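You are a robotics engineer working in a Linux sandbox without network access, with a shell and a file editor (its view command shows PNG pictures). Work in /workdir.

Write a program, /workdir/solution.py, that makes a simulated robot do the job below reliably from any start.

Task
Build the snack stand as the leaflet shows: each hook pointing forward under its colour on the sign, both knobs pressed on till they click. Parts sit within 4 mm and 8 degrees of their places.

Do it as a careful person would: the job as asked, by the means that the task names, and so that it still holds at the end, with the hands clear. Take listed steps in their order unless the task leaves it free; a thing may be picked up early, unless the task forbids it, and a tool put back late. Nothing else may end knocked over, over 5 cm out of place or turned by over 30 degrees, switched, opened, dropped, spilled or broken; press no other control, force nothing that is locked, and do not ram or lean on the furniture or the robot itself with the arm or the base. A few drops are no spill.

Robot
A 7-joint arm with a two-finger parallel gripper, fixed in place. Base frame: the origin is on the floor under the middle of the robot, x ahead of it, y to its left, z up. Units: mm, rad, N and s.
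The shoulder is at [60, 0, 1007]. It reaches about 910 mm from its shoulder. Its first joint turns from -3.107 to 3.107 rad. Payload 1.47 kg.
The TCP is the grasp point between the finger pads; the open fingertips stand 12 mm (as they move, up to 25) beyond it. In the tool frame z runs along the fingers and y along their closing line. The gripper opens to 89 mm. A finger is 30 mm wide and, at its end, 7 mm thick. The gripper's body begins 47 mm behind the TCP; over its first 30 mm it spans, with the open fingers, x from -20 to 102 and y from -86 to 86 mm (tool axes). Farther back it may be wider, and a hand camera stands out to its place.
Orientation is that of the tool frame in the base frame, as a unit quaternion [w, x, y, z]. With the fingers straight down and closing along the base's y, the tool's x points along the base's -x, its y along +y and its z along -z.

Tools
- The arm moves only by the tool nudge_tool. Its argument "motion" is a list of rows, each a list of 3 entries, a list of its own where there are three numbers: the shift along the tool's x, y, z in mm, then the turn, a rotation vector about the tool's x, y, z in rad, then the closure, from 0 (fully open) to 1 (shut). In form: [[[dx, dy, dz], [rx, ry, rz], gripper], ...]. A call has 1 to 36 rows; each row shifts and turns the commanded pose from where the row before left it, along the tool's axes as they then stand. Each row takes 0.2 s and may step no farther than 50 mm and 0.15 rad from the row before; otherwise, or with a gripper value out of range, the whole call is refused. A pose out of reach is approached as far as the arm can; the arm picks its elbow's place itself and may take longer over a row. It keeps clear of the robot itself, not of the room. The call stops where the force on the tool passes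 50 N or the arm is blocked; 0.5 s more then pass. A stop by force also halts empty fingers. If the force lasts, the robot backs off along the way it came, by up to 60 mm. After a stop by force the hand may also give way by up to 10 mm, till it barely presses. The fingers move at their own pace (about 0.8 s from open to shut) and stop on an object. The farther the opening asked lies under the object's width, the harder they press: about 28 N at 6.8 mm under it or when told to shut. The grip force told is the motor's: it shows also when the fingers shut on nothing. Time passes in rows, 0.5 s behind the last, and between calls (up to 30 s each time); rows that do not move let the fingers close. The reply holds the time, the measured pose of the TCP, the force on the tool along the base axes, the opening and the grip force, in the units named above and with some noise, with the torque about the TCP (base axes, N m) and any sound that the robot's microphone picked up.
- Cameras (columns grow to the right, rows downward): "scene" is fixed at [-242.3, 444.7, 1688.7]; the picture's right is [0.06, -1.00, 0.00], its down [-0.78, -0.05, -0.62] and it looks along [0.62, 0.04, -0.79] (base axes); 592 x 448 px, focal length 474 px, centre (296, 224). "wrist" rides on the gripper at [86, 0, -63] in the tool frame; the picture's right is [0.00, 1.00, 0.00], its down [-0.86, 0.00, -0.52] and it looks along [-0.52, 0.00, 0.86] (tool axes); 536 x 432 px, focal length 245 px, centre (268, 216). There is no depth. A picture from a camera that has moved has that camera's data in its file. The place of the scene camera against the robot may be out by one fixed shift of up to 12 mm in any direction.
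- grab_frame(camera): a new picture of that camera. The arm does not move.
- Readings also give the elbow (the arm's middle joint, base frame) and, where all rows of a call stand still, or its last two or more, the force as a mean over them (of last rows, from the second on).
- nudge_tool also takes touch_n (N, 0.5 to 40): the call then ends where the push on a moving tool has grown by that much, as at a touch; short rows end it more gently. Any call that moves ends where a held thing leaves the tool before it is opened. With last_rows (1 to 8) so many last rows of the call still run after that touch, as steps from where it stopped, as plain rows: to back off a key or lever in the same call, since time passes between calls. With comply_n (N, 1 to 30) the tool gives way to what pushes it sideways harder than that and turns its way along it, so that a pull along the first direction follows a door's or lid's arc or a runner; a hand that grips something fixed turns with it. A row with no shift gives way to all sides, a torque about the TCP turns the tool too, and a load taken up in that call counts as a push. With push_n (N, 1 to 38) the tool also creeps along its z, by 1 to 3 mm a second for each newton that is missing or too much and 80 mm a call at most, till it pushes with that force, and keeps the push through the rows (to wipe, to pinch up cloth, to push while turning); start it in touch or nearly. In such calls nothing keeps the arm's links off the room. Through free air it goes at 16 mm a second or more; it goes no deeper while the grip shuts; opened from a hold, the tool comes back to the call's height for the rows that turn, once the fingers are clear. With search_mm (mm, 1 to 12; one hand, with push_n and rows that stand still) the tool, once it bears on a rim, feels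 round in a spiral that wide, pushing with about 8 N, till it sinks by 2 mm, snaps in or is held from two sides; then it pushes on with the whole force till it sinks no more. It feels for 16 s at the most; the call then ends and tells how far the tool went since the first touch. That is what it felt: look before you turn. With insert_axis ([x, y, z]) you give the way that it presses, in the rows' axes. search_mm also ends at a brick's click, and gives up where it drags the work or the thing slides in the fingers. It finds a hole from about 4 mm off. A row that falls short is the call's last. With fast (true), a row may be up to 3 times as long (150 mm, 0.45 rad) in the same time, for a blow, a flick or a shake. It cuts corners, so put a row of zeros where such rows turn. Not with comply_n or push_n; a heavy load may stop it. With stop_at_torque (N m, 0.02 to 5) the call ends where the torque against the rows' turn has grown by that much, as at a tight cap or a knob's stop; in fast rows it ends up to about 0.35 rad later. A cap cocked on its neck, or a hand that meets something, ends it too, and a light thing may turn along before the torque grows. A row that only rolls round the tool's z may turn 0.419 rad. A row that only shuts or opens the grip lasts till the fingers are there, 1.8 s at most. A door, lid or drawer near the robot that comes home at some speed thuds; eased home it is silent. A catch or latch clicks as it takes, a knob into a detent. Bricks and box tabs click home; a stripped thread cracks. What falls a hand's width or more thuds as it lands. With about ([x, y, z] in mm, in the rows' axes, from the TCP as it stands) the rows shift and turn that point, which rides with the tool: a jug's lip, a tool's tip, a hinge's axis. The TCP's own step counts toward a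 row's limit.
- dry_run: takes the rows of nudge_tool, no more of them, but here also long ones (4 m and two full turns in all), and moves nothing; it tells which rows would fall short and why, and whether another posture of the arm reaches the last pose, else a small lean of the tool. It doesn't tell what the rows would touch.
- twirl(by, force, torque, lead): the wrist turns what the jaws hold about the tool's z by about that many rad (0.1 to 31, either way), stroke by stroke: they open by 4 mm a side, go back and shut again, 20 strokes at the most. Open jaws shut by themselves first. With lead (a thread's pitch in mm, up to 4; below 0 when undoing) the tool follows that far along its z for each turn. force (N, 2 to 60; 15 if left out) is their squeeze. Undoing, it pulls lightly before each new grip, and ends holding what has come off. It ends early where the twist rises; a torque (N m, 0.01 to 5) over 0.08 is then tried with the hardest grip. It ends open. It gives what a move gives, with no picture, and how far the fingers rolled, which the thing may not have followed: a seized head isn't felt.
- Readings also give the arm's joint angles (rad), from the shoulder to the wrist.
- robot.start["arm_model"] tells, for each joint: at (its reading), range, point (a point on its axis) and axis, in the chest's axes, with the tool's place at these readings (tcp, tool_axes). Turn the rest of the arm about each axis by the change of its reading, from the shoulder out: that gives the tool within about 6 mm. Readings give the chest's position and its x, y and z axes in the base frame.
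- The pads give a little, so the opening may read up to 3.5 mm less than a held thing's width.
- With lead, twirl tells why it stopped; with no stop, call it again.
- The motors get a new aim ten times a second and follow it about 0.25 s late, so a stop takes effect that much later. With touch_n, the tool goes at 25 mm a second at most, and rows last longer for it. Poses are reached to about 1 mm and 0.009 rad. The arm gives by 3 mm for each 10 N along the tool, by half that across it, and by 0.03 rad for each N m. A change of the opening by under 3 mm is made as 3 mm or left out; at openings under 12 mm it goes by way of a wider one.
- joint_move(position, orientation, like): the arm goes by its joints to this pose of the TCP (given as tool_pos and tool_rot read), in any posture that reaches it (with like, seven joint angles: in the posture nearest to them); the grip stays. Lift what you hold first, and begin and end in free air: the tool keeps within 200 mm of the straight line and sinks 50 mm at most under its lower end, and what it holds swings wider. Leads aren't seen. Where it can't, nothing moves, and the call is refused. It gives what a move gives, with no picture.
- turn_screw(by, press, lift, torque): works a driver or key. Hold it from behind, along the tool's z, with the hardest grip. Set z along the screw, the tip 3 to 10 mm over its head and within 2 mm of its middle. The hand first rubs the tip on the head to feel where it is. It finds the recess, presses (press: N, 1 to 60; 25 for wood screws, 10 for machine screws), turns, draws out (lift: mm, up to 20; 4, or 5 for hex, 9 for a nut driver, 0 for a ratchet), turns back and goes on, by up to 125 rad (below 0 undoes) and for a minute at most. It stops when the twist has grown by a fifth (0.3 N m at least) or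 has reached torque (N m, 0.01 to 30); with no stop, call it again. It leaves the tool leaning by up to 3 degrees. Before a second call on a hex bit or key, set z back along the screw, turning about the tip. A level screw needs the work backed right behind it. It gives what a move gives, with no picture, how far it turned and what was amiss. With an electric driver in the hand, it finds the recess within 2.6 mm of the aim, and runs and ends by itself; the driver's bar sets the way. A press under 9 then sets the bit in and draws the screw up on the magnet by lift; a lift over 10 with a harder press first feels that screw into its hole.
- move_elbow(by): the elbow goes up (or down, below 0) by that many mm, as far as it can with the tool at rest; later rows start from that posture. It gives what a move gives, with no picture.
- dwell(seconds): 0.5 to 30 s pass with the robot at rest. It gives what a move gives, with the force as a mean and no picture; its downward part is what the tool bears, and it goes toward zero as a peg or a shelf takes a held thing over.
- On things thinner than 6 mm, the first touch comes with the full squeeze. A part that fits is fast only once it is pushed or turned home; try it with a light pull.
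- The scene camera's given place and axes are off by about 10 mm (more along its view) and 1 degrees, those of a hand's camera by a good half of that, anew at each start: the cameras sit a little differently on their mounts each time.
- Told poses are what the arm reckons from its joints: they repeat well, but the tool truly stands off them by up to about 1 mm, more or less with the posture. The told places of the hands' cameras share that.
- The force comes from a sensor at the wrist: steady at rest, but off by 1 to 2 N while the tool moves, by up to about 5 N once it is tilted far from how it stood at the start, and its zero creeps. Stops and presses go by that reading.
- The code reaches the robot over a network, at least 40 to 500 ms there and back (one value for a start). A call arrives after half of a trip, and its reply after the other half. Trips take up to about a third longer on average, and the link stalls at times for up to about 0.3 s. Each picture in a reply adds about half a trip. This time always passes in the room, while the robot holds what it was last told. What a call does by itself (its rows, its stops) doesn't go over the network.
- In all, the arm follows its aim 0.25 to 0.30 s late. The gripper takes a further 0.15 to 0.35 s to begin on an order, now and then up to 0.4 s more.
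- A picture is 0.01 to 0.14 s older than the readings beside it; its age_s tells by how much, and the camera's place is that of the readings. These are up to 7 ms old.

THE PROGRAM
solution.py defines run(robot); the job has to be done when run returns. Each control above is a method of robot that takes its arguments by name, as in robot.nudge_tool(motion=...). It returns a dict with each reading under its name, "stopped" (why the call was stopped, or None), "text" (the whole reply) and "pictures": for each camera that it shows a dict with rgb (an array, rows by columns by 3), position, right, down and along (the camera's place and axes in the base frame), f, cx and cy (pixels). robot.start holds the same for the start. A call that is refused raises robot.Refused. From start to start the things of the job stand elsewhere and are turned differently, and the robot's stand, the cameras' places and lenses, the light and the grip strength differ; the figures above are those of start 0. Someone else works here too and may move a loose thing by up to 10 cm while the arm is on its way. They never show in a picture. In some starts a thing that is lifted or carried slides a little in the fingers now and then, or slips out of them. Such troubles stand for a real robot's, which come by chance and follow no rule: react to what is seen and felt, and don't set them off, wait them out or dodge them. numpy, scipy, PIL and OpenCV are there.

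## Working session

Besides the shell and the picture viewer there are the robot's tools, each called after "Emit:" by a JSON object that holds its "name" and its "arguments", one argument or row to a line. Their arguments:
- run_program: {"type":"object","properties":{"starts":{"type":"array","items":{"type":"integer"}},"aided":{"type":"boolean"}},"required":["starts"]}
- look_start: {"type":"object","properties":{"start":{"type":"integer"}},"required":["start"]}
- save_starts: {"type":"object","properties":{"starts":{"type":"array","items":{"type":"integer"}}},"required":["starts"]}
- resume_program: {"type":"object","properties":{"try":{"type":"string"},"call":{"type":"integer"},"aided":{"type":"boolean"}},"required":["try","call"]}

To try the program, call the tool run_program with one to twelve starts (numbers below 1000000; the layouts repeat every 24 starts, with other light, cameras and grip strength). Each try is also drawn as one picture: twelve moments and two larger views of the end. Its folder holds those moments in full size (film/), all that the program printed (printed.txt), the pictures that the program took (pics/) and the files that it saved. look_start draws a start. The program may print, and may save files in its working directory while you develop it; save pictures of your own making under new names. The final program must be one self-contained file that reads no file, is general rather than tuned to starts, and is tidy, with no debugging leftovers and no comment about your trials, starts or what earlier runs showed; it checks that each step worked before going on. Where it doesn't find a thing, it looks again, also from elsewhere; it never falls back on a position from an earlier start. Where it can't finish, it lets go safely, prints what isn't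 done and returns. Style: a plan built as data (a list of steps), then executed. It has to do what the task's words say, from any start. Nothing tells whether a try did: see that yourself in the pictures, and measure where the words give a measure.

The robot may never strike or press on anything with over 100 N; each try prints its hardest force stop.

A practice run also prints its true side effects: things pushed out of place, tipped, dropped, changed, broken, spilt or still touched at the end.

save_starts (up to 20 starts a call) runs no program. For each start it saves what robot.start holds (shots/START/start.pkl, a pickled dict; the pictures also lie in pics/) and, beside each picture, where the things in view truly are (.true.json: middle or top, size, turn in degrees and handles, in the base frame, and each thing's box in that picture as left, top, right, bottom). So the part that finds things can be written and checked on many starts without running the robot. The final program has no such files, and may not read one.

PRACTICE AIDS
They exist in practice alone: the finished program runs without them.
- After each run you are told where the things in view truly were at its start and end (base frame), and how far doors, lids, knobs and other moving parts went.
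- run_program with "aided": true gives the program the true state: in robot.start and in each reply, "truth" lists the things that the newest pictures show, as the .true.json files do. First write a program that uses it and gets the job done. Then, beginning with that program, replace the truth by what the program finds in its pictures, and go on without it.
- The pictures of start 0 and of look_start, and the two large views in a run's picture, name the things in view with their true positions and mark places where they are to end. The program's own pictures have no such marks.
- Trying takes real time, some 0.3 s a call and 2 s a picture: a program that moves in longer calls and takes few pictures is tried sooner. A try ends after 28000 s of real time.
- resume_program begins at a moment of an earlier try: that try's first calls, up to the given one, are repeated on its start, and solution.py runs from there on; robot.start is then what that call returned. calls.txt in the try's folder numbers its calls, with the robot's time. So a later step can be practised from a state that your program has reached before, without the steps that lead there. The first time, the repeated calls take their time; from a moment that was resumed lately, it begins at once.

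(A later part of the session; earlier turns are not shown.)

```bash
cd /workdir && ls && ls dev && cat dev/build.sh
```

```text
bak
dev
old
pics
runs
shots
solution.py
start0
v
build.sh
debug.py
ends.py
env.py
exp1.py
exp2.py
hist2.py
inject.py
mkresume.py
mont.py
moves.py
only_stock.py
only_survey.py
p0_geom.py
p1_shape.py
p2_parts.py
p3_vision.py
p4_scan.py
p5_plan.py
p6_arm.py
p7_job.py
sum.sh
t2.sh
t_detour.py
t_dims.py
t_drops.py
t_edge.py
t_end.py
t_fall.py
t_fall2.py
t_flip.py
t_held.py
t_held2.py
t_hook.py
t_ident.py
t_ident_show.py
t_lean.py
t_lean2.py
t_mem.py
t_plan.py
t_slide.py
t_slide_show.py
t_spot.py
t_tint.py
t_wide.py
tools.py
tr.sh
trace.py
vpics.py
vstate.py
#!/bin/bash
# build.sh [extra files]: dev build with tracing;  build.sh final: the plain program
cd /workdir/dev
if [ "$1" = final ]; then cat p[0-9]_*.py > ../solution.py; else cat p[0-9]_*.py debug.py trace.py "$@" > ../solution.py; fi
python3 -c "exec(open('../solution.py').read())"
```

```bash
cd /workdir && sed -n 300,502p dev/p7_job.py
```

```text
        if sunk or distance(part.pose, bedded.pose, part.shape.radius / 2) < 25:
            fit(views, [bedded], [Freedom(bedded, (3, 3, 0.3), (0, 0, 2 / part.shape.radius), part.shape.middle,
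                                          np.eye(3))], others)
            if support(views, bedded, others)[0] > support(views, part, others)[0] - (0.15 if sunk else 0.06):
                part.pose = bedded.pose

    def perches(self, part):
        """For a hook, its poses in the middle of the bars that it may hang on."""
        if part.kind is not HOOKS:
            return []
        return [self.board.pose @ frame(HOOKS_KEPT[1]), self.foot.pose @ frame((0, STAND_Y, HOOK_SEAT))]

    def identify(self, part, least=SEEN):
        """Looks at where a part is thought to be; tells whether it is there or lies close by."""
        thought, expected, views = part.pose, bool(part.views), []
        area = apply(inverse(self.board.pose), part.middle)[:2] + [[-110], [110]]
        for attempt in range(3):
            aim, latest = part.middle, part.pose
            views.append(self.look_at(part, views))
            views.append(self.look_at(part, views))
            share = self.likeliest(part, views, [thought])
            if share < SURE or not expected:
                poses = [thought, latest, *self.guesses(part, views, area)[:5]]
                poses += [turned_about(pose, part.shape.middle, math.pi * UP) for pose in poses]
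                hung = [perch @ frame(along * X) for perch in self.perches(part) for along in range(-104, 105, 8)]
                poses += [pose for pose in hung if norm((pose - thought)[:2, 3]) < 120]
                share = self.likeliest(part, views, poses, 0.08 * expected)
                if part.kind is KNOBS:
                    poses = [part.pose, *KNOBS.ways_to_lie(part.pose, self.world(part))]
                    share = self.likeliest(part, views, poses, 0.08 * expected)
                elif part.astray and share < SURE:
                    share = self.likeliest(part, views, [part.pose, *self.leanings(part, views)], 0.03)
                poses = [self.fitted(part, views, shifted(part.pose, rise * UP), 6, 20) for rise in (0, 9)]
                share = self.likeliest(part, views, [part.pose, *poses], 0.05)
            centred = norm(part.middle - aim) < 25
            if (centred and (share > SEEN or attempt)) or (share < FAINT and not expected):
                break
        stayed = expected and norm(part.middle - apply(thought, part.shape.middle)) < 6
        part.views = views if centred and share > (FAINT if stayed else least) else []
        self.bed_down(part, views)
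        return bool(part.views)

    def spotted(self, part):
        """The pose, if any, in which a part that is astray shows from a safe height."""
        thought, views = part.pose, []
        for offset in LOOKOUTS:
            if self.reach(shifted(self.home(), self.board.pose[:3, :3] @ offset)):
                views.append(self.look())
        if len(views) < 2:
            return []
        places = [self.place(seat) for seat in self.seats if seat.part.kind is part.kind and not seat.filled]
        poses = [*self.guesses(part, views, TABLE_AREA)[:4], *self.leanings(part, views), thought,
                 *(place @ spin(yaw) for place in places for yaw in around(2))]
        share = self.likeliest(part, views, [pose for pose in poses if pose is not None])
        return [part.pose] if share > FAINT else []

    def search(self, part):
        """Looks all over the table for a part, ever more thoroughly."""
        tried = []
        for tilts, least in ((STEEP, SEEN), (SLANTED, SEEN), (STEEP + SLANTED, FAINT)):
            part.pose, views, self.overview = None, self.overview, []
            if not views:
                self.go_home()
                for spot in SWEEP:
                    views.append(self.look_down(spot, views, tilts=tilts))
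            fresh = (pose for pose in self.guesses(part, views, TABLE_AREA)
                     if least < SEEN or all(norm((pose - other)[:3, 3]) > 40 for other in tried))
            for part.pose in itertools.islice(fresh, 3):
                tried.append(part.pose)
                if self.identify(part, least):
                    self.overview = views
                    return
        part.pose = None
        raise InVain(f"a {part.kind.name} is not found")

    def locate(self, part):
        """Makes sure of a part's pose. One that is not where it was thought to be counts as fallen."""
        self.arm.set_opening(FULL_OPENING)
        thought = [] if part.pose is None else [part.pose]
        if thought and not part.fallen:
            if self.identify(part):
                return
            part.pose, part.fallen = thought[0], True
            raise Trouble(f"the {part.kind.name} is not where it was")
        for part.pose in self.spotted(part) + thought if part.astray else thought + self.perches(part):
            if self.identify(part):
                break
        else:
            self.search(part)
        part.fallen = False

    def take_stock(self):
        """Finds the loose parts."""
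        for part in self.parts:
            if part.kept:
                part.views = self.overview[-1:]
        for part in self.parts:
            if part.pose is None:
                self.locate(part)
        self.overview = []

    def read(self, sign, side):
        """Finds out whether the sign's face towards a side is its printed front; if so, gives the fields' hues."""
        front, back = sorted((sign.pose, sign.pose @ spin(math.pi)), key=lambda pose: dot(pose[:3, 1], side))
        fields, views, tints = [apply(front, FIELD_FACE + x * X) for x in FIELDS], [], []
        while len(views) < 3 and len(tints) < len(fields):
            views.append(self.look_at(sign, views, side=-front[:3, 1]))
            tints = [tint for points in fields if (tint := tint_of(views, points, self.others())) is not None]
        if len(tints) > 1:
            sign.pose = front if max(norm(a - b) for a, b in itertools.combinations(tints, 2)) > BLANK else back
        return [bearing_of(tint) for tint in tints if sign.pose is front]

    def read_sign(self):
        """Reads the colour of the sign's field over each hook's seat."""
        sign, away = self.sign_seat.part, self.board.pose[:3, 1]
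        self.locate(sign)
        hues = self.read(sign, -away) or self.read(sign, away)
        if len(hues) < len(FIELDS) or any(abs(wrap(a - b)) < 0.35 for a, b in itertools.combinations(hues, 2)):
            raise Trouble("the sign's colours do not show")
        for seat, hue in zip((seat for seat in self.seats if seat.part.kind is HOOKS), hues):
            seat.hue = hue

    def facing(self, seat):
        """Of the poses that look alike for a seat's part, the one that is most as the seat has it."""
        poses = seat.part.pose @ seat.part.kind.twins
        return poses[distance(self.place(seat), poses).argmin()]

    def seated(self, seat, tolerance):
        """Whether a part, as last seen, sits in its seat, to a tolerance along the stand."""
        off = inverse(self.place(seat)) @ self.facing(seat)
        aside, back, up = off[:3, 3]
        return abs(aside) < tolerance and abs(back) < 4 and -4 < up < seat.give + 4 and norm(rotvec(off)) < 0.14

    def check(self, kinds, tolerance):
        """Looks some kinds of parts over; one that is out of its seat is fitted again if it lies open."""
        views, stand = [], Body(STAND_FRONT, self.foot.pose)
        for _ in range(2):
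            views.append(self.look_at(stand, views, side=-self.foot.pose[:3, 1]))
        for seat in self.seats:
            part, known = seat.part, seat.part.pose
            if part.kind not in kinds or (self.likeliest(part, views, [known]) > SEEN and self.seated(seat, tolerance)):
                continue
            part.pose, part.views = known, views
            if not (self.identify(part) and self.seated(seat, tolerance)):
                seat.filled = self.seats[-1].filled
                part.pose = known if seat.filled else part.pose
                raise Trouble(f"the {seat.name} is not seen in its place")

    # ------------------------------------------------------------ handling

    def widest(self, pinch, tool, part):
        """An opening that leaves the fingers room, both to the part and to all else."""
        gaps = {wider: self.world(part).room(pinch.hull(wider, APPROACH), tool, 8)[0] for wider in (0, 8, 16)}
        return pinch.width + pinch.room + max(wider for wider in gaps if gaps[wider] > gaps[0] - 0.5)

    def approach(self, part, tool):
        """Goes to a pose close to a part, and makes sure that the part has not been moved meanwhile."""
        self.go(tool)
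        before, view = part.middle, self.look()
        part.pose = self.fitted(part, [*part.views, view], part.pose)
        if support([view], part, self.others(part))[0] < FAINT:
            if not self.identify(part) or norm(part.middle - before) > 5:
                raise Trouble(f"the {part.kind.name} is not where it was")
            self.go(tool)

    def pick(self, part, transfer):
        """Takes a part, and lifts it clear."""
        back, before = frame(-APPROACH * UP), part.pose
        opening = self.widest(transfer.pinch, transfer.take, part)
        self.arm.set_opening(opening)
        self.approach(part, transfer.take @ back)
        point = transfer.take @ inverse(transfer.grip) @ frame(transfer.pinch.point)
        take = shifted(transfer.take, ((part.pose @ inverse(before) @ point)[:3, 3] - point[:3, 3]) * [1, 1, 0.5])
        self.arm.move(take @ back)
        if not self.arm.move(take, stride=4, touch_n=4) and distance(self.arm.pose, take) > 3:
            self.arm.move(take @ back)
            self.shun(take, f"the fingers met something on the way to the {part.kind.name}")
        self.arm.set_opening(0)
        if not transfer.pinch.holds(self.arm.opening):
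            self.arm.set_opening(opening)
            self.arm.move(take @ back)
            self.shun(take, f"the fingers did not close on the {part.kind.name}")
        lift = self.world(part).lift(part.shape, part.pose)
        part.pose, part.held, part.views, self.grasp = inverse(transfer.grip), True, [], transfer
        self.arm.clicked = False
        if not self.arm.rise(lift, 5, touch_n=12):
            self.arm.move(take, stride=4, touch_n=12)
            self.let_go(part, before)
            self.shun(take, f"the {part.kind.name} does not lift")

    def refit_held(self, part):
        """Looks how the part sits in the fingers, where it may have sunk; gives the picture and the change."""
        view, tries, taken, point = self.look(), [], inverse(self.grasp.grip), self.grasp.pinch.point
        last = shifted(turned_about(taken, point, rotvec(part.pose @ self.grasp.grip) * Y),
                       apply(part.pose - taken, point) * [1, 0, 1])
        downs = np.unique([unit(-tool[2, :3] * [1, 0, 1]).round(1) for tool in (self.grasp.take, view.tool)], axis=0)
        slid = [shifted(taken, way * down) for down in downs for way in range(7, SAG + 8, 7)]
        slid = [pose for pose in slid if part.shape.hull.gaps(pose, BETWEEN_PADS)[0] < 0]
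        stiff = min(0.04, 1 / part.shape.radius)
        for start, slack, handicap in [(taken, 1, 0), (last, 1, 1), (last, 7, 4), *((pose, 2.5, 3) for pose in slid)]:
            trial = Body(part.shape, start, True)
            turns = (stiff, (slack if slack > 3 else 1.5) / 45, stiff)
            freedom = Freedom(trial, (slack, 0.6, 0.7 * slack), turns, apply(inverse(start) @ taken, point), np.eye(3))
```

```bash
cd /workdir/dev && ./build.sh && cat trace.py debug.py && cat p0_geom.py p1_shape.py
```

```text
# ---- dev tracing
_run=run
def _rel(job,p):
    d=inverse(job.board.pose)@p; return f"{d[:3,3].round(1).tolist()} {(rotvec(d)*1000).round().astype(int).tolist()}"
_names={'post':'stand post','rail':'hook rail','hook':'packet hook','sign':'snack sign','knob':'end knob'}
def _truth(job,part,pose):
    T=[t for t in (job.arm.robot.truth or []) if t['name']==_names[part.kind.name]]
    if not T or pose is None: return ''
    m=apply(pose,part.shape.middle); t=min(T,key=lambda t:norm(m-t['centre']))
    return f"| est-true {(job.board.pose[:3,:3].T@(m-t['centre'])).round(1).tolist()} true {apply(inverse(job.board.pose),t['centre']).round().tolist()} yaw {t['yaw']} tilt {t['tilt']}"
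def _wrap(cls,name,after,before=None):
    f=getattr(cls,name)
    def g(self,*a,**k):
        try: before and before(self,*a,**k)
        except Exception as e: print('   tracebug',name,e)
        r=f(self,*a,**k)
        try: after and after(self,r,*a,**k)
        except Exception as e: print('   tracebug',name,e)
        return r
    setattr(cls,name,g)
def _state(job,tag):
    _pk.dump(dict(board=job.board.pose,foot=job.foot.pose,leaflet=job.leaflet.pose,mount=job.arm.mount.pose,lens=job.arm.lens,parts=[(p.kind.name,p.pose,p.held) for p in job.parts],views=[[v.n for v in p.views] for p in job.parts],overview=[v.n for v in job.overview],tag=tag,step=getattr(job,'step',None),closure=job.arm.closure,filled=[s.filled for s in job.seats],hues=[s.hue for s in job.seats]),open(f's{job.arm.robot.n:03d}_{tag}.pkl','wb'))
_wrap(Arm,'look',lambda a,v:setattr(v,'n',a.robot.n))
_wrap(Job,'find_board',lambda j,r,v,*a:print('BOARD',j.board.pose[:3,3],'yaw %.4f'%bearing_of(j.board.pose[:3,0]),'support %.2f'%support(v,Body(SETTING,j.board.pose))[0]))
_wrap(Job,'calibrate',lambda j,r,v,*a:print('CAL',j.board.pose[:3,3],'yaw %.4f'%bearing_of(j.board.pose[:3,0]),'mount',j.arm.mount.pose[:3,3],rotvec(j.arm.mount.pose)*1000,'support %.2f'%r))
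_wrap(Job,'survey',lambda j,r:(print('LEAFLET',_rel(j,j.leaflet.pose),'lens',j.arm.lens[:3,3]),_state(j,'survey')))
_wrap(Job,'identify',lambda j,r,p,*a:(print('IDENT',p.kind.name,r,_rel(j,p.pose),[round(float(support([v],p,j.others(p))[0]),2) for v in p.views],_truth(j,p,p.pose)),_state(j,'ident')))
_wrap(Job,'refit_held',lambda j,r,p:(print('HELD',p.kind.name,'off %.1f'%r[1],'vs grip',(p.pose@j.grasp.grip)[:3,3],rotvec(p.pose@j.grasp.grip)*1000,'%.2f/%d'%support([r[0]],p,j.others(p)),_truth(j,p,r[0].tool@p.pose)),_state(j,'held')))
_wrap(Job,'misplacement',lambda j,r,over,v:over and print('MISPLACED',[(j.board.pose[:3,:3].T@(apply(r@j.place(s),q)-apply(j.place(s),q)))[:2].round(1).tolist() for s,q in over]))
_wrap(Job,'lower',lambda j,r,p,g,rise:print('LOWERED left %.1f of %.0f'%(r,rise),_rel(j,j.arm.pose@p.pose)))
_wrap(Job,'pick',None,lambda j,p,t:print('PICK',p.kind.name,'cost %.1f'%t.cost,t.pinch.point,'spot',apply(inverse(t.grip),t.pinch.point).round().tolist(),'tilt %.2f -> %.2f'%(tilt_of(t.take),tilt_of(t.goal@t.grip)),'goal',_rel(j,t.goal)))
_wrap(Job,'find_leaflet',lambda j,r,v:print('LEAFLET',_rel(j,j.leaflet.pose),support(v,j.leaflet,[j.board])))
_wrap(Job,'follow',lambda j,r,b,*a:r and print('FOLLOWED','foot' if b is j.foot else 'board',b.pose[:3,3],_rel(j,j.foot.pose)))
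_wrap(Job,'go_home',None,lambda j:print('HOME twist %.1f'%j.arm.twist))
_tint=tint_of
def tint_of(*a):
    r=_tint(*a); print('      tint',r); return r
_wrap(Job,'read',lambda j,r,p,s:print('HUES read',np.round(r,2),_rel(j,p.pose)))
_wrap(Job,'spotted',lambda j,r,p:print('IDENT spotted',p.kind.name,[(_rel(j,q),_truth(j,p,q)) for q in r]))
_wrap(Job,'leanings',lambda j,r,p,*a:print('      leanings',len(r)))
_wrap(Job,'read_sign',lambda j,r:print('HUES',[s.hue and round(s.hue,2) for s in j.seats]))
_mk=make_plan
def make_plan(seats):
    plan=_mk(seats)
    for st in plan:
        def act(job,*a,st=st,f=st.act):
            job.step=st.what; print('=====',st.what,'call',job.arm.robot.n,'cpu %.0f'%_time.process_time(),'rss %d'%(__import__('resource').getrusage(0).ru_maxrss/1024))
            if job.arm.lens is not None: _state(job,'step')
            return f(job,*a)
        st.act=act
    return plan
_print=print
def print(*a,**k):
    with open('trace.txt','a') as f: _print(*a,file=f)
    if a and not str(a[0]).startswith((' ','BOARD','CAL','LEAF','IDENT','HELD','MISPL','LOWER','PICK','HUE','HOME','=====')): _print(*a)
def run(robot):
    try: _run(Spy(robot))
    except Exception:
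        import traceback; print(traceback.format_exc())


import pickle as _pk, time as _time
np.set_printoptions(suppress=True,precision=2,linewidth=200)
class Spy:
    def __init__(s,r):
        s.r=r; s.start=r.start; s.Refused=r.Refused; s.n=0; s.last=r.start; s.truth=r.start.get('truth'); s.tag=''; s.quiet=False
    def __getattr__(s,name):
        f=getattr(s.r,name)
        def call(**k):
            o=f(**k); s.n+=1
            if o.get('truth'): s.truth=o['truth']
            if name=='grab_frame':
                o2=dict(o); o2['tool']=pose_in(s.last); o2['opening']=s.last['opening']; _pk.dump(o2,open(f'p{s.n:03d}.pkl','wb')); print(f'  #{s.n} picture',k['camera'])
            elif 'tool_pos' in o and name!='dry_run':
                s.last=o
                known=('time_s','tool_pos','tool_rot','ft_force','moment','opening','finger_force','joint angles','elbow','chest','joints allow','mean force')
                extra=[l.replace('the force on the tool changed by as much as was asked; the commanded pose now lies on the row\'s line, as far along as the tool got','TOUCH') for l in o['text'].split('\n') if not l.startswith(known)]
                opt={a:b for a,b in k.items() if a not in('motion','position','orientation','like')}
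                if not s.quiet: print(f"  #{s.n} {name[:5]}{len(k.get('motion',[]))} {opt or ''} t={o['time_s']} p={o['tool_pos']} F={o['ft_force']} M={o['moment']} o={o['opening']}/{o['finger_force']} q={np.round(o['joint angles'],1).tolist()} ez={o['elbow'][2]:.0f}",*extra)
            return o
        return call
"""Builds the snack stand: posts, rail, hooks, sign and knobs, in the leaflet's order.

Things are found by fitting the edges of their models to the pictures. Grips, routes and
viewpoints are chosen against the same models. Units are mm, rad and N; poses are 4 x 4 matrices.
"""

import copy
import itertools
import math
from contextlib import suppress
from dataclasses import dataclass, field
from functools import cache, cached_property, reduce
from typing import Callable

import cv2
import numpy as np
from scipy.spatial.transform import Rotation

# ---------------------------------------------------------------- geometry

X, Y, UP = np.eye(3)
FINGERS_DOWN = np.diag([1.0, -1.0, -1.0])


def norm(v):
    return np.linalg.norm(v, axis=-1)


def dot(a, b):
    return (a * b).sum(-1)


def unit(v):
    return np.asarray(v, float) / np.maximum(norm(v), 1e-12)[..., None]


def wrap(angle):
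    return (angle + math.pi) % math.tau - math.pi


def around(count):
    """So many angles, evenly spread over a full turn."""
    return np.arange(count) * math.tau / count


def turn(vector):
    return Rotation.from_rotvec(vector).as_matrix()


def rotvec(matrix):
    return Rotation.from_matrix(matrix[..., :3, :3]).as_rotvec()


def frame(origin=(0, 0, 0), axes=None):
    pose = np.eye(4)
    pose[:3, 3] = origin
    if axes is not None:
        pose[:3, :3] = axes
    return pose


def spin(angle, axis=UP):
    return frame(axes=turn(axis * angle))


inverse = np.linalg.inv


def apply(pose, points):
    return np.asarray(points, float) @ pose[:3, :3].T + pose[:3, 3]


def shifted(pose, by):
    moved = np.array(pose)
    moved[..., :3, 3] += by
    return moved


def turned_about(pose, point, vector):
    """A pose turned about one of its points, by a rotation vector of the room."""
    pivot = apply(pose, point)
    return frame(pivot, turn(vector)) @ frame(-pivot) @ pose


def distance(a, b, lever=150):
    """How far apart poses are, with their turn counted at the end of a lever."""
    return norm(a[..., :3, 3] - b[..., :3, 3]) + lever * norm(rotvec(inverse(a) @ b))


def blend(a, b, share):
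    step = inverse(a) @ b
    return a @ frame(share * step[:3, 3], turn(share * rotvec(step)))


def towards(a, b, most):
    """The pose on the way from one to another that is no farther from the first than given."""
    return blend(a, b, most / max(distance(a, b), most))


def bearing_of(v):
    return math.atan2(v[1], v[0])


def swing(start, end):
    """The shortest turn from one direction to another, as a rotation vector."""
    hinge = np.cross(start, end)
    return (unit(hinge) if norm(hinge) > 1e-9 else X) * math.atan2(norm(hinge), dot(start, end))


def tool_axes(bearing, tilt=0.0):
    """Camera side towards the bearing, fingers swung that way from straight down by tilt."""
    return turn(UP * bearing) @ turn(-Y * tilt) @ FINGERS_DOWN


# ---------------------------------------------------------------- shapes

SKIN = 0.2


class Block:
    """A box between two corners."""

    def __init__(self, low, high):
        self.low, self.high = np.array(low, float), np.array(high, float)

    def corners(self):
        return np.array([np.where(k, self.high, self.low) for k in np.ndindex(2, 2, 2)])

    def covers(self, points):
        return ((points > self.low) & (points < self.high))[..., :2].all(-1)

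    def prisms(self):
        return [(frame((self.low + self.high) / 2), [*(self.high - self.low) / 2, 0])]

    def outline(self, eye):
        c = self.corners()
        return [c[[i, i + bit]] for i in range(8) for bit in (1, 2, 4) if not i & bit]

    def hides(self, points, eye):
        ray = eye - points
        ray[np.abs(ray) < 1e-9] = 1e-9
        a, b = (self.low + SKIN - points) / ray, (self.high - SKIN - points) / ray
        return np.maximum(np.minimum(a, b).max(1), 0) < np.minimum(np.maximum(a, b).min(1), 1)


class Turned:
    """A solid of revolution; the profile lists (height, radius) along the axis."""

    def __init__(self, base, profile, axis=UP, rims=None):
        self.base, self.axis, self.profile = np.array(base, float), unit(axis), profile
        self.rims = profile if rims is None else rims
        self.side = unit(np.cross(self.axis, [0.36, 0.8, 0.1]))
        self.spans = [(a, b) for a, b in zip(profile, profile[1:]) if b[0] > a[0]]

    def circle(self, height, radius, count=25):
        angle = np.linspace(0, math.tau, count)[:, None]
        across = np.cos(angle) * self.side + np.sin(angle) * np.cross(self.axis, self.side)
        return self.base + height * self.axis + radius * across

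    def corners(self):
        return np.vstack([self.circle(h, r, 13) for h, r in self.profile])

    def prisms(self):
        axes = turn(swing(UP, self.axis))
        return [(frame(self.base + self.axis * (h0 + h1) / 2, axes), [0, 0, (h1 - h0) / 2, max(r0, r1)])
                for (h0, r0), (h1, r1) in self.spans]

    def outline(self, eye):
        lines = [self.circle(h, r) for h, r in self.rims]
        height = (eye - self.base) @ self.axis
        out = eye - self.base - height * self.axis
        for (h0, r0), (h1, r1) in self.spans:
            cos = (r0 + (r1 - r0) * (height - h0) / (h1 - h0)) / max(norm(out), 1e-9)
            if abs(cos) < 1:
                for sin in (math.sqrt(1 - cos * cos), -math.sqrt(1 - cos * cos)):
                    way = cos * unit(out) + sin * np.cross(self.axis, unit(out))
                    lines.append(self.base + np.outer([h0, h1], self.axis) + np.outer([r0, r1], way))
        return lines

    def hides(self, points, eye):
        start, ray = points - self.base, eye - points
        h, rise = start @ self.axis, ray @ self.axis + 1e-9
        start, ray = start - np.outer(h, self.axis), ray - np.outer(rise, self.axis)
        hidden = np.zeros(len(points), bool)
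        for (h0, r0), (h1, r1) in self.spans:
            slope = (r1 - r0) / (h1 - h0)
            ta, tb = (h0 + SKIN - h) / rise, (h1 - SKIN - h) / rise
            t0, t1 = np.maximum(np.minimum(ta, tb), 0), np.minimum(np.maximum(ta, tb), 1)
            radius, growth = r0 - SKIN + slope * (h - h0), slope * rise
            a = dot(ray, ray) - growth ** 2 + 1e-12
            b = dot(start, ray) - radius * growth
            c = dot(start, start) - radius ** 2
            for t in (t0, t1, np.clip(-b / a, t0, t1)):
                hidden |= (t0 < t1) & (a * t * t + 2 * b * t + c < 0)
        return hidden


@dataclass
class Hull:
    """Boxes and cylinders to keep apart: their frames, and their half sizes with their radius."""
    frames: np.ndarray
    sizes: np.ndarray

    def __add__(self, other):
        return Hull(np.concatenate([self.frames, other.frames]), np.concatenate([self.sizes, other.sizes]))

    def at(self, pose):
        return Hull(pose @ self.frames, self.sizes)

    @cached_property
    def bounds(self):
        return self.sizes[:, :3] + self.sizes[:, 3:] * [1, 1, 0]

    def gaps(self, poses, other, far=20.0):
        """The gap to the other hull, up to far, when this one is carried to each of the poses."""
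        poses = np.reshape(poses, (-1, 1, 4, 4))
        if len(poses) > 64:
            return np.concatenate([self.gaps(half, other, far) for half in np.array_split(poses, 2)])
        frames = poses @ self.frames
        back = inverse(other.frames)[:, :3]
        local = (frames[..., 3] @ back.reshape(-1, 4).T).reshape(*frames.shape[:2], len(back), 3)
        rough = norm(np.maximum(np.abs(local) - other.bounds, 0)) - norm(self.bounds)[:, None]
        pose, own, its = np.nonzero(rough < far)
        a, b = frames[pose, own, :3].swapaxes(1, 2), other.frames[its, :3].swapaxes(1, 2)
        crosses = np.cross(a[:, :3, None], b[:, None, :3]).reshape(-1, 9, 3)
        ways = unit(np.concatenate([a[:, :3], b[:, :3], crosses + 1e-6], 1))
        room = np.abs(dot(ways, (a - b)[:, 3:]))
        for axes, size in ((a[:, :3], self.sizes[own]), (b[:, :3], other.sizes[its])):
            cos = np.abs(ways @ axes.swapaxes(1, 2))
            room -= dot(cos, size[:, None, :3]) + size[:, 3:] * np.sqrt(np.maximum(1 - cos[..., 2] ** 2, 0))
        gaps = np.full(len(frames), far)
        np.minimum.at(gaps, pose, room.max(1, initial=-np.inf))
        return gaps


class Shape:
    """Solids, marks (polylines) that show on their faces, and rough solids with no known edges."""

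    def __init__(self, solids, marks=(), rough=()):
        self.solids, self.bulk = list(solids), [*solids, *rough]
        self.marks = [np.array(m, float) for m in marks]
        self.corners = np.vstack([s.corners() for s in self.bulk])
        self.middle = (self.corners.min(0) + self.corners.max(0)) / 2
        self.radius = norm(self.corners - self.middle).max()
        self.hull = Hull(*map(np.array, zip(*(p for s in self.bulk for p in s.prisms()))))

    def resting(self, axes):
        """The pose with these axes in which it stands on the level 0, with its middle over the origin."""
        return frame(-np.r_[axes[:2] @ self.middle, (self.corners @ axes[2]).min()], axes)

    def outline(self, eye, pitch):
        """Points along the edges seen from the eye, pitch radians apart, with their tangents."""
        points, tangents = [np.zeros((0, 3))], [np.zeros((0, 3))]
        for line in [e for s in self.solids for e in s.outline(eye)] + self.marks:
            legs = np.diff(line, axis=0)
            sight = line[:-1] + legs / 2 - eye
            seen = norm(np.cross(legs, sight)) / dot(sight, sight)
            run = np.r_[0, np.cumsum(seen + 1e-9)]
            count = min(int(run[-1] / pitch + 0.3), 40)
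            at = (np.arange(count) + 0.5) * run[-1] / max(count, 1)
            leg = np.searchsorted(run, at) - 1
            points.append(line[leg] + legs[leg] * ((at - run[leg]) / np.diff(run)[leg])[:, None])
            tangents.append(unit(legs[leg]))
        return np.vstack(points), np.vstack(tangents)

    def hides(self, points, eye):
        near = norm(np.cross(unit(points - eye), self.middle - eye)) < self.radius
        if near.any():
            near[near] = np.any([solid.hides(points[near], eye) for solid in self.bulk], 0)
        return near


def ring(centre, radius):
    return Turned(centre, [(0, radius)]).circle(0, radius)
```

Emit:
{"name": "run_program", "arguments": {
  "starts": [91,92,93,94,95,96,97,98],
  "aided": true
}}

```text
start 91: the program ran to its end; ended at 1255 s after 544 calls; force stops 0; side effects: none; picture: runs/041_start91/film.png
truly, at the start (base frame, mm): stand post middle [545.0, -150.0, 880.0], turned -90.0 degrees; stand post middle [545.0, -240.0, 880.0], turned -90.0 degrees; packet hook middle [409.0, -290.0, 778.0], turned -90.0 degrees; packet hook middle [409.0, -130.0, 778.0], turned -90.0 degrees; packet hook middle [409.0, -210.0, 778.0], turned -90.0 degrees; hook rail middle [327.0, 408.0, 760.0], turned -87.0 degrees; snack sign middle [495.0, 375.0, 784.0], turned -90.0 degrees; end knob middle [307.0, 192.0, 760.0], turned 51.0 degrees; end knob middle [291.0, -89.0, 760.0], turned 91.0 degrees; grey work board middle [435.0, 80.0, 761.0], turned -90.0 degrees; stand foot middle [493.0, 80.0, 768.0], turned -90.0 degrees
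truly, at the end (base frame, mm): stand post middle [535.0, 205.0, 886.0], turned -131.0 degrees; stand post middle [535.0, -45.0, 886.0], turned -24.0 degrees; packet hook middle [489.0, 159.0, 933.0], turned -90.0 degrees; packet hook middle [489.0, 82.0, 932.0], turned -90.0 degrees; packet hook middle [489.0, 2.0, 933.0], turned -90.0 degrees; hook rail middle [535.0, 80.0, 926.0], turned 90.0 degrees; snack sign middle [535.0, 80.0, 972.0], turned -90.0 degrees; end knob middle [535.0, 204.0, 1022.0], turned 93.0 degrees; end knob middle [535.0, -45.0, 1022.0], turned -82.0 degrees; grey work board middle [435.0, 80.0, 761.0], turned -90.0 degrees; stand foot middle [493.0, 80.0, 768.0], turned -90.0 degrees
truly, parts that move: left curtain slides from 0 (shut) to 806 (open) mm: 644.6 at the start, 644.6 to 644.6 on the way, 644.6 at the end
fit the left post: stopped in row 13: the held thing left the tool; the commanded pose is now the measured one
fit the left post: stopped in row 5: the held thing left the tool; the commanded pose is now the measured one
fit the left post: stopped in row 9: the held thing left the tool; the commanded pose is now the measured one
fit the left post: stopped in row 7: the held thing left the tool; the commanded pose is now the measured one
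fit the right knob: the knob is not where it was
the stand is built

start 92: the program ran to its end; ended at 731 s after 416 calls; force stops 0; side effects: none; picture: runs/041_start92/film.png
truly, at the start (base frame, mm): stand post middle [668.0, 315.0, 880.0], turned -45.0 degrees; stand post middle [732.0, 251.0, 880.0], turned -45.0 degrees; packet hook middle [671.0, 120.0, 778.0], turned -45.0 degrees; packet hook middle [558.0, 233.0, 778.0], turned -45.0 degrees; packet hook middle [615.0, 176.0, 778.0], turned -45.0 degrees; hook rail middle [105.0, 571.0, 760.0], turned 164.0 degrees; snack sign middle [262.0, 651.0, 784.0], turned -45.0 degrees; end knob middle [485.0, 224.0, 760.0], turned -152.0 degrees; end knob middle [526.0, 138.0, 760.0], turned 23.0 degrees; grey work board middle [428.0, 400.0, 761.0], turned -45.0 degrees; stand foot middle [468.0, 440.0, 768.0], turned -45.0 degrees
truly, at the end (base frame, mm): stand post middle [410.0, 559.0, 886.0], turned -14.0 degrees; stand post middle [587.0, 382.0, 886.0], turned -29.0 degrees; packet hook middle [410.0, 493.0, 931.0], turned -45.0 degrees; packet hook middle [466.0, 438.0, 932.0], turned -45.0 degrees; packet hook middle [521.0, 383.0, 931.0], turned -45.0 degrees; hook rail middle [498.0, 471.0, 926.0], turned 135.0 degrees; snack sign middle [499.0, 470.0, 972.0], turned -45.0 degrees; end knob middle [586.0, 382.0, 1022.0], turned -153.0 degrees; end knob middle [410.0, 559.0, 1022.0], turned 176.0 degrees; grey work board middle [428.0, 400.0, 761.0], turned -45.0 degrees; stand foot middle [468.0, 440.0, 768.0], turned -45.0 degrees
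truly, parts that move: left curtain slides from 0 (shut) to 806 (open) mm: 644.6 at the start, 644.6 to 644.6 on the way, 644.6 at the end
the stand is built

start 93: the program ran to its end; ended at 872 s after 419 calls; force stops 0; side effects: none; picture: runs/041_start93/film.png
truly, at the start (base frame, mm): stand post middle [668.0, 315.0, 880.0], turned -45.0 degrees; stand post middle [732.0, 251.0, 880.0], turned -45.0 degrees; packet hook middle [671.0, 120.0, 778.0], turned -45.0 degrees; packet hook middle [558.0, 233.0, 778.0], turned -45.0 degrees; packet hook middle [615.0, 176.0, 778.0], turned -45.0 degrees; hook rail middle [155.0, 559.0, 760.0], turned -98.0 degrees; snack sign middle [262.0, 651.0, 784.0], turned -45.0 degrees; end knob middle [439.0, 262.0, 760.0], turned -49.0 degrees; end knob middle [485.0, 216.0, 760.0], turned -132.0 degrees
truly, at the end (base frame, mm): stand post middle [410.0, 559.0, 886.0], turned -16.0 degrees; stand post middle [587.0, 382.0, 886.0], turned -29.0 degrees; packet hook middle [411.0, 493.0, 932.0], turned -45.0 degrees; packet hook middle [466.0, 438.0, 932.0], turned -45.0 degrees; packet hook middle [522.0, 382.0, 932.0], turned -45.0 degrees; hook rail middle [498.0, 471.0, 926.0], turned -45.0 degrees; snack sign middle [499.0, 471.0, 972.0], turned -45.0 degrees; end knob middle [410.0, 559.0, 1022.0], turned -109.0 degrees; end knob middle [587.0, 382.0, 1022.0], turned -130.0 degrees; grey work board middle [428.0, 400.0, 761.0], turned -45.0 degrees; stand foot middle [468.0, 440.0, 768.0], turned -45.0 degrees
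truly, parts that move: left curtain slides from 0 (shut) to 806 (open) mm: 644.6 at the start, 644.6 to 644.6 on the way, 644.6 at the end
the stand is built

start 94: the program ran to its end; ended at 1008 s after 508 calls; force stops 0; side effects: none; picture: runs/041_start94/film.png
truly, at the start (base frame, mm): stand post middle [633.0, 279.0, 880.0], turned -45.0 degrees; stand post middle [696.0, 216.0, 880.0], turned -45.0 degrees; packet hook middle [636.0, 84.0, 778.0], turned -45.0 degrees; packet hook middle [523.0, 197.0, 778.0], turned -45.0 degrees; packet hook middle [579.0, 141.0, 778.0], turned -45.0 degrees; hook rail middle [206.0, 688.0, 760.0], turned 133.0 degrees; snack sign middle [226.0, 615.0, 784.0], turned -45.0 degrees; end knob middle [312.0, 270.0, 760.0], turned -32.0 degrees; end knob middle [102.0, 390.0, 752.0], turned -143.0 degrees; grey work board middle [392.0, 364.0, 761.0], turned -45.0 degrees; stand foot middle [433.0, 405.0, 768.0], turned -45.0 degrees
truly, at the end (base frame, mm): stand post middle [374.0, 523.0, 886.0], turned -7.0 degrees; stand post middle [551.0, 347.0, 886.0], turned -30.0 degrees; packet hook middle [375.0, 457.0, 932.0], turned -45.0 degrees; packet hook middle [432.0, 401.0, 932.0], turned -45.0 degrees; packet hook middle [485.0, 348.0, 932.0], turned -45.0 degrees; hook rail middle [463.0, 435.0, 926.0], turned -45.0 degrees; snack sign middle [462.0, 435.0, 972.0], turned -45.0 degrees; end knob middle [374.0, 523.0, 1022.0], turned -108.0 degrees; end knob middle [551.0, 346.0, 1022.0], turned -58.0 degrees; grey work board middle [392.0, 364.0, 761.0], turned -45.0 degrees; stand foot middle [433.0, 405.0, 768.0], turned -45.0 degrees
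truly, parts that move: left curtain slides from 0 (shut) to 806 (open) mm: 644.6 at the start, 644.6 to 644.6 on the way, 644.6 at the end
fit the rail: stopped in row 12: the held thing left the tool; the commanded pose is now the measured one
the stand is built

start 95: the program ran to its end; ended at 1080 s after 448 calls; force stops 0; side effects: none; picture: runs/041_start95/film.png
truly, at the start (base frame, mm): stand post middle [545.0, -100.0, 880.0], turned -90.0 degrees; stand post middle [545.0, -190.0, 880.0], turned -90.0 degrees; packet hook middle [409.0, -240.0, 778.0], turned -90.0 degrees; packet hook middle [409.0, -80.0, 778.0], turned -90.0 degrees; packet hook middle [409.0, -160.0, 778.0], turned -90.0 degrees; hook rail middle [343.0, 391.0, 760.0], turned -109.0 degrees; snack sign middle [495.0, 425.0, 784.0], turned -90.0 degrees; end knob middle [318.0, -53.0, 760.0], turned -92.0 degrees; end knob middle [324.0, 15.0, 760.0], turned 117.0 degrees; stand foot middle [493.0, 130.0, 768.0], turned -90.0 degrees; grey work board middle [435.0, 130.0, 761.0], turned -90.0 degrees; left curtain middle [873.0, 26.0, 1174.0], slid to 644.6 (shut 0.0, open 806.0)
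truly, at the end (base frame, mm): stand post middle [535.0, 255.0, 886.0], turned 44.0 degrees; stand post middle [535.0, 5.0, 886.0], turned -60.0 degrees; packet hook middle [489.0, 206.0, 932.0], turned -90.0 degrees; packet hook middle [490.0, 130.0, 933.0], turned -90.0 degrees; packet hook middle [489.0, 52.0, 932.0], turned -90.0 degrees; hook rail middle [535.0, 129.0, 926.0], turned -90.0 degrees; snack sign middle [536.0, 130.0, 972.0], turned -90.0 degrees; end knob middle [535.0, 255.0, 1022.0], turned -177.0 degrees; end knob middle [535.0, 5.0, 1022.0], turned -76.0 degrees; grey work board middle [435.0, 130.0, 761.0], turned -90.0 degrees; stand foot middle [493.0, 130.0, 768.0], turned -90.0 degrees
truly, parts that move: left curtain slides from 0 (shut) to 806 (open) mm: 644.6 at the start, 644.6 to 644.6 on the way, 644.6 at the end
the stand is built

start 96: the program ran to its end; ended at 1132 s after 608 calls; force stops 0; side effects: none; picture: runs/041_start96/film.png
truly, at the start (base frame, mm): stand post middle [633.0, 350.0, 880.0], turned -45.0 degrees; stand post middle [696.0, 287.0, 880.0], turned -45.0 degrees; packet hook middle [636.0, 155.0, 778.0], turned -45.0 degrees; packet hook middle [523.0, 268.0, 778.0], turned -45.0 degrees; packet hook middle [579.0, 212.0, 778.0], turned -45.0 degrees; hook rail middle [127.0, 655.0, 760.0], turned 147.0 degrees; snack sign middle [226.0, 686.0, 784.0], turned -45.0 degrees; end knob middle [414.0, 334.0, 760.0], turned 53.0 degrees; end knob middle [453.0, 292.0, 760.0], turned 58.0 degrees
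truly, at the end (base frame, mm): stand post middle [375.0, 594.0, 886.0], turned -11.0 degrees; stand post middle [552.0, 417.0, 886.0], turned -28.0 degrees; packet hook middle [374.0, 529.0, 932.0], turned -45.0 degrees; packet hook middle [430.0, 474.0, 932.0], turned -45.0 degrees; packet hook middle [486.0, 418.0, 932.0], turned -45.0 degrees; hook rail middle [463.0, 506.0, 926.0], turned 135.0 degrees; snack sign middle [463.0, 505.0, 972.0], turned -45.0 degrees; end knob middle [551.0, 417.0, 1022.0], turned -131.0 degrees; end knob middle [374.0, 594.0, 1022.0], turned -131.0 degrees; grey work board middle [392.0, 435.0, 761.0], turned -45.0 degrees; stand foot middle [433.0, 476.0, 768.0], turned -45.0 degrees
truly, parts that move: left curtain slides from 0 (shut) to 806 (open) mm: 644.6 at the start, 644.6 to 644.6 on the way, 644.6 at the end
fit the rail: the rail does not go in
fit the rail: the rail does not go in
the stand is built

start 97: the program ran to its end; ended at 820 s after 425 calls; force stops 0; side effects: none; picture: runs/041_start97/film.png
truly, at the start (base frame, mm): stand post middle [668.0, 315.0, 880.0], turned -45.0 degrees; stand post middle [732.0, 251.0, 880.0], turned -45.0 degrees; packet hook middle [671.0, 120.0, 778.0], turned -45.0 degrees; packet hook middle [558.0, 233.0, 778.0], turned -45.0 degrees; packet hook middle [614.0, 176.0, 778.0], turned -45.0 degrees; hook rail middle [124.0, 586.0, 760.0], turned 137.0 degrees; snack sign middle [262.0, 651.0, 784.0], turned -45.0 degrees; end knob middle [325.0, 300.0, 760.0], turned -129.0 degrees; end knob middle [396.0, 255.0, 760.0], turned -150.0 degrees
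truly, at the end (base frame, mm): stand post middle [410.0, 559.0, 886.0], turned -13.0 degrees; stand post middle [587.0, 382.0, 886.0], turned -28.0 degrees; packet hook middle [411.0, 493.0, 931.0], turned -45.0 degrees; packet hook middle [465.0, 439.0, 931.0], turned -45.0 degrees; packet hook middle [522.0, 381.0, 931.0], turned -45.0 degrees; hook rail middle [499.0, 470.0, 926.0], turned -45.0 degrees; snack sign middle [498.0, 470.0, 972.0], turned -45.0 degrees; end knob middle [587.0, 382.0, 1022.0], turned -154.0 degrees; end knob middle [410.0, 559.0, 1022.0], turned -137.0 degrees; grey work board middle [428.0, 400.0, 761.0], turned -45.0 degrees; stand foot middle [468.0, 440.0, 768.0], turned -45.0 degrees
truly, parts that move: left curtain slides from 0 (shut) to 806 (open) mm: 644.6 at the start, 644.6 to 644.6 on the way, 644.6 at the end
the stand is built

start 98: the program ran to its end; ended at 894 s after 470 calls; force stops 0; side effects: none; picture: runs/041_start98/film.png
truly, at the start (base frame, mm): stand post middle [545.0, -300.0, 880.0], turned -90.0 degrees; stand post middle [545.0, -390.0, 880.0], turned -90.0 degrees; packet hook middle [409.0, -440.0, 778.0], turned -90.0 degrees; packet hook middle [409.0, -280.0, 778.0], turned -90.0 degrees; packet hook middle [409.0, -360.0, 778.0], turned -90.0 degrees; hook rail middle [312.0, 268.0, 760.0], turned 94.0 degrees; snack sign middle [495.0, 225.0, 784.0], turned -90.0 degrees; end knob middle [311.0, 2.0, 760.0], turned 5.0 degrees; end knob middle [276.0, -258.0, 760.0], turned 148.0 degrees; grey work board middle [435.0, -70.0, 761.0], turned -90.0 degrees; stand foot middle [492.0, -70.0, 768.0], turned -90.0 degrees
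truly, at the end (base frame, mm): stand post middle [535.0, 55.0, 886.0], turned -105.0 degrees; stand post middle [535.0, -195.0, 886.0], turned -75.0 degrees; packet hook middle [489.0, 8.0, 932.0], turned -90.0 degrees; packet hook middle [489.0, -70.0, 932.0], turned -90.0 degrees; packet hook middle [489.0, -147.0, 932.0], turned -90.0 degrees; hook rail middle [535.0, -71.0, 926.0], turned 90.0 degrees; snack sign middle [535.0, -70.0, 972.0], turned -90.0 degrees; end knob middle [535.0, -195.0, 1022.0], turned -117.0 degrees; end knob middle [535.0, 55.0, 1022.0], turned 73.0 degrees; grey work board middle [435.0, -70.0, 761.0], turned -90.0 degrees; stand foot middle [492.0, -70.0, 768.0], turned -90.0 degrees
truly, parts that move: left curtain slides from 0 (shut) to 806 (open) mm: 644.6 at the start, 644.6 to 644.6 on the way, 644.6 at the end
the stand is built
```

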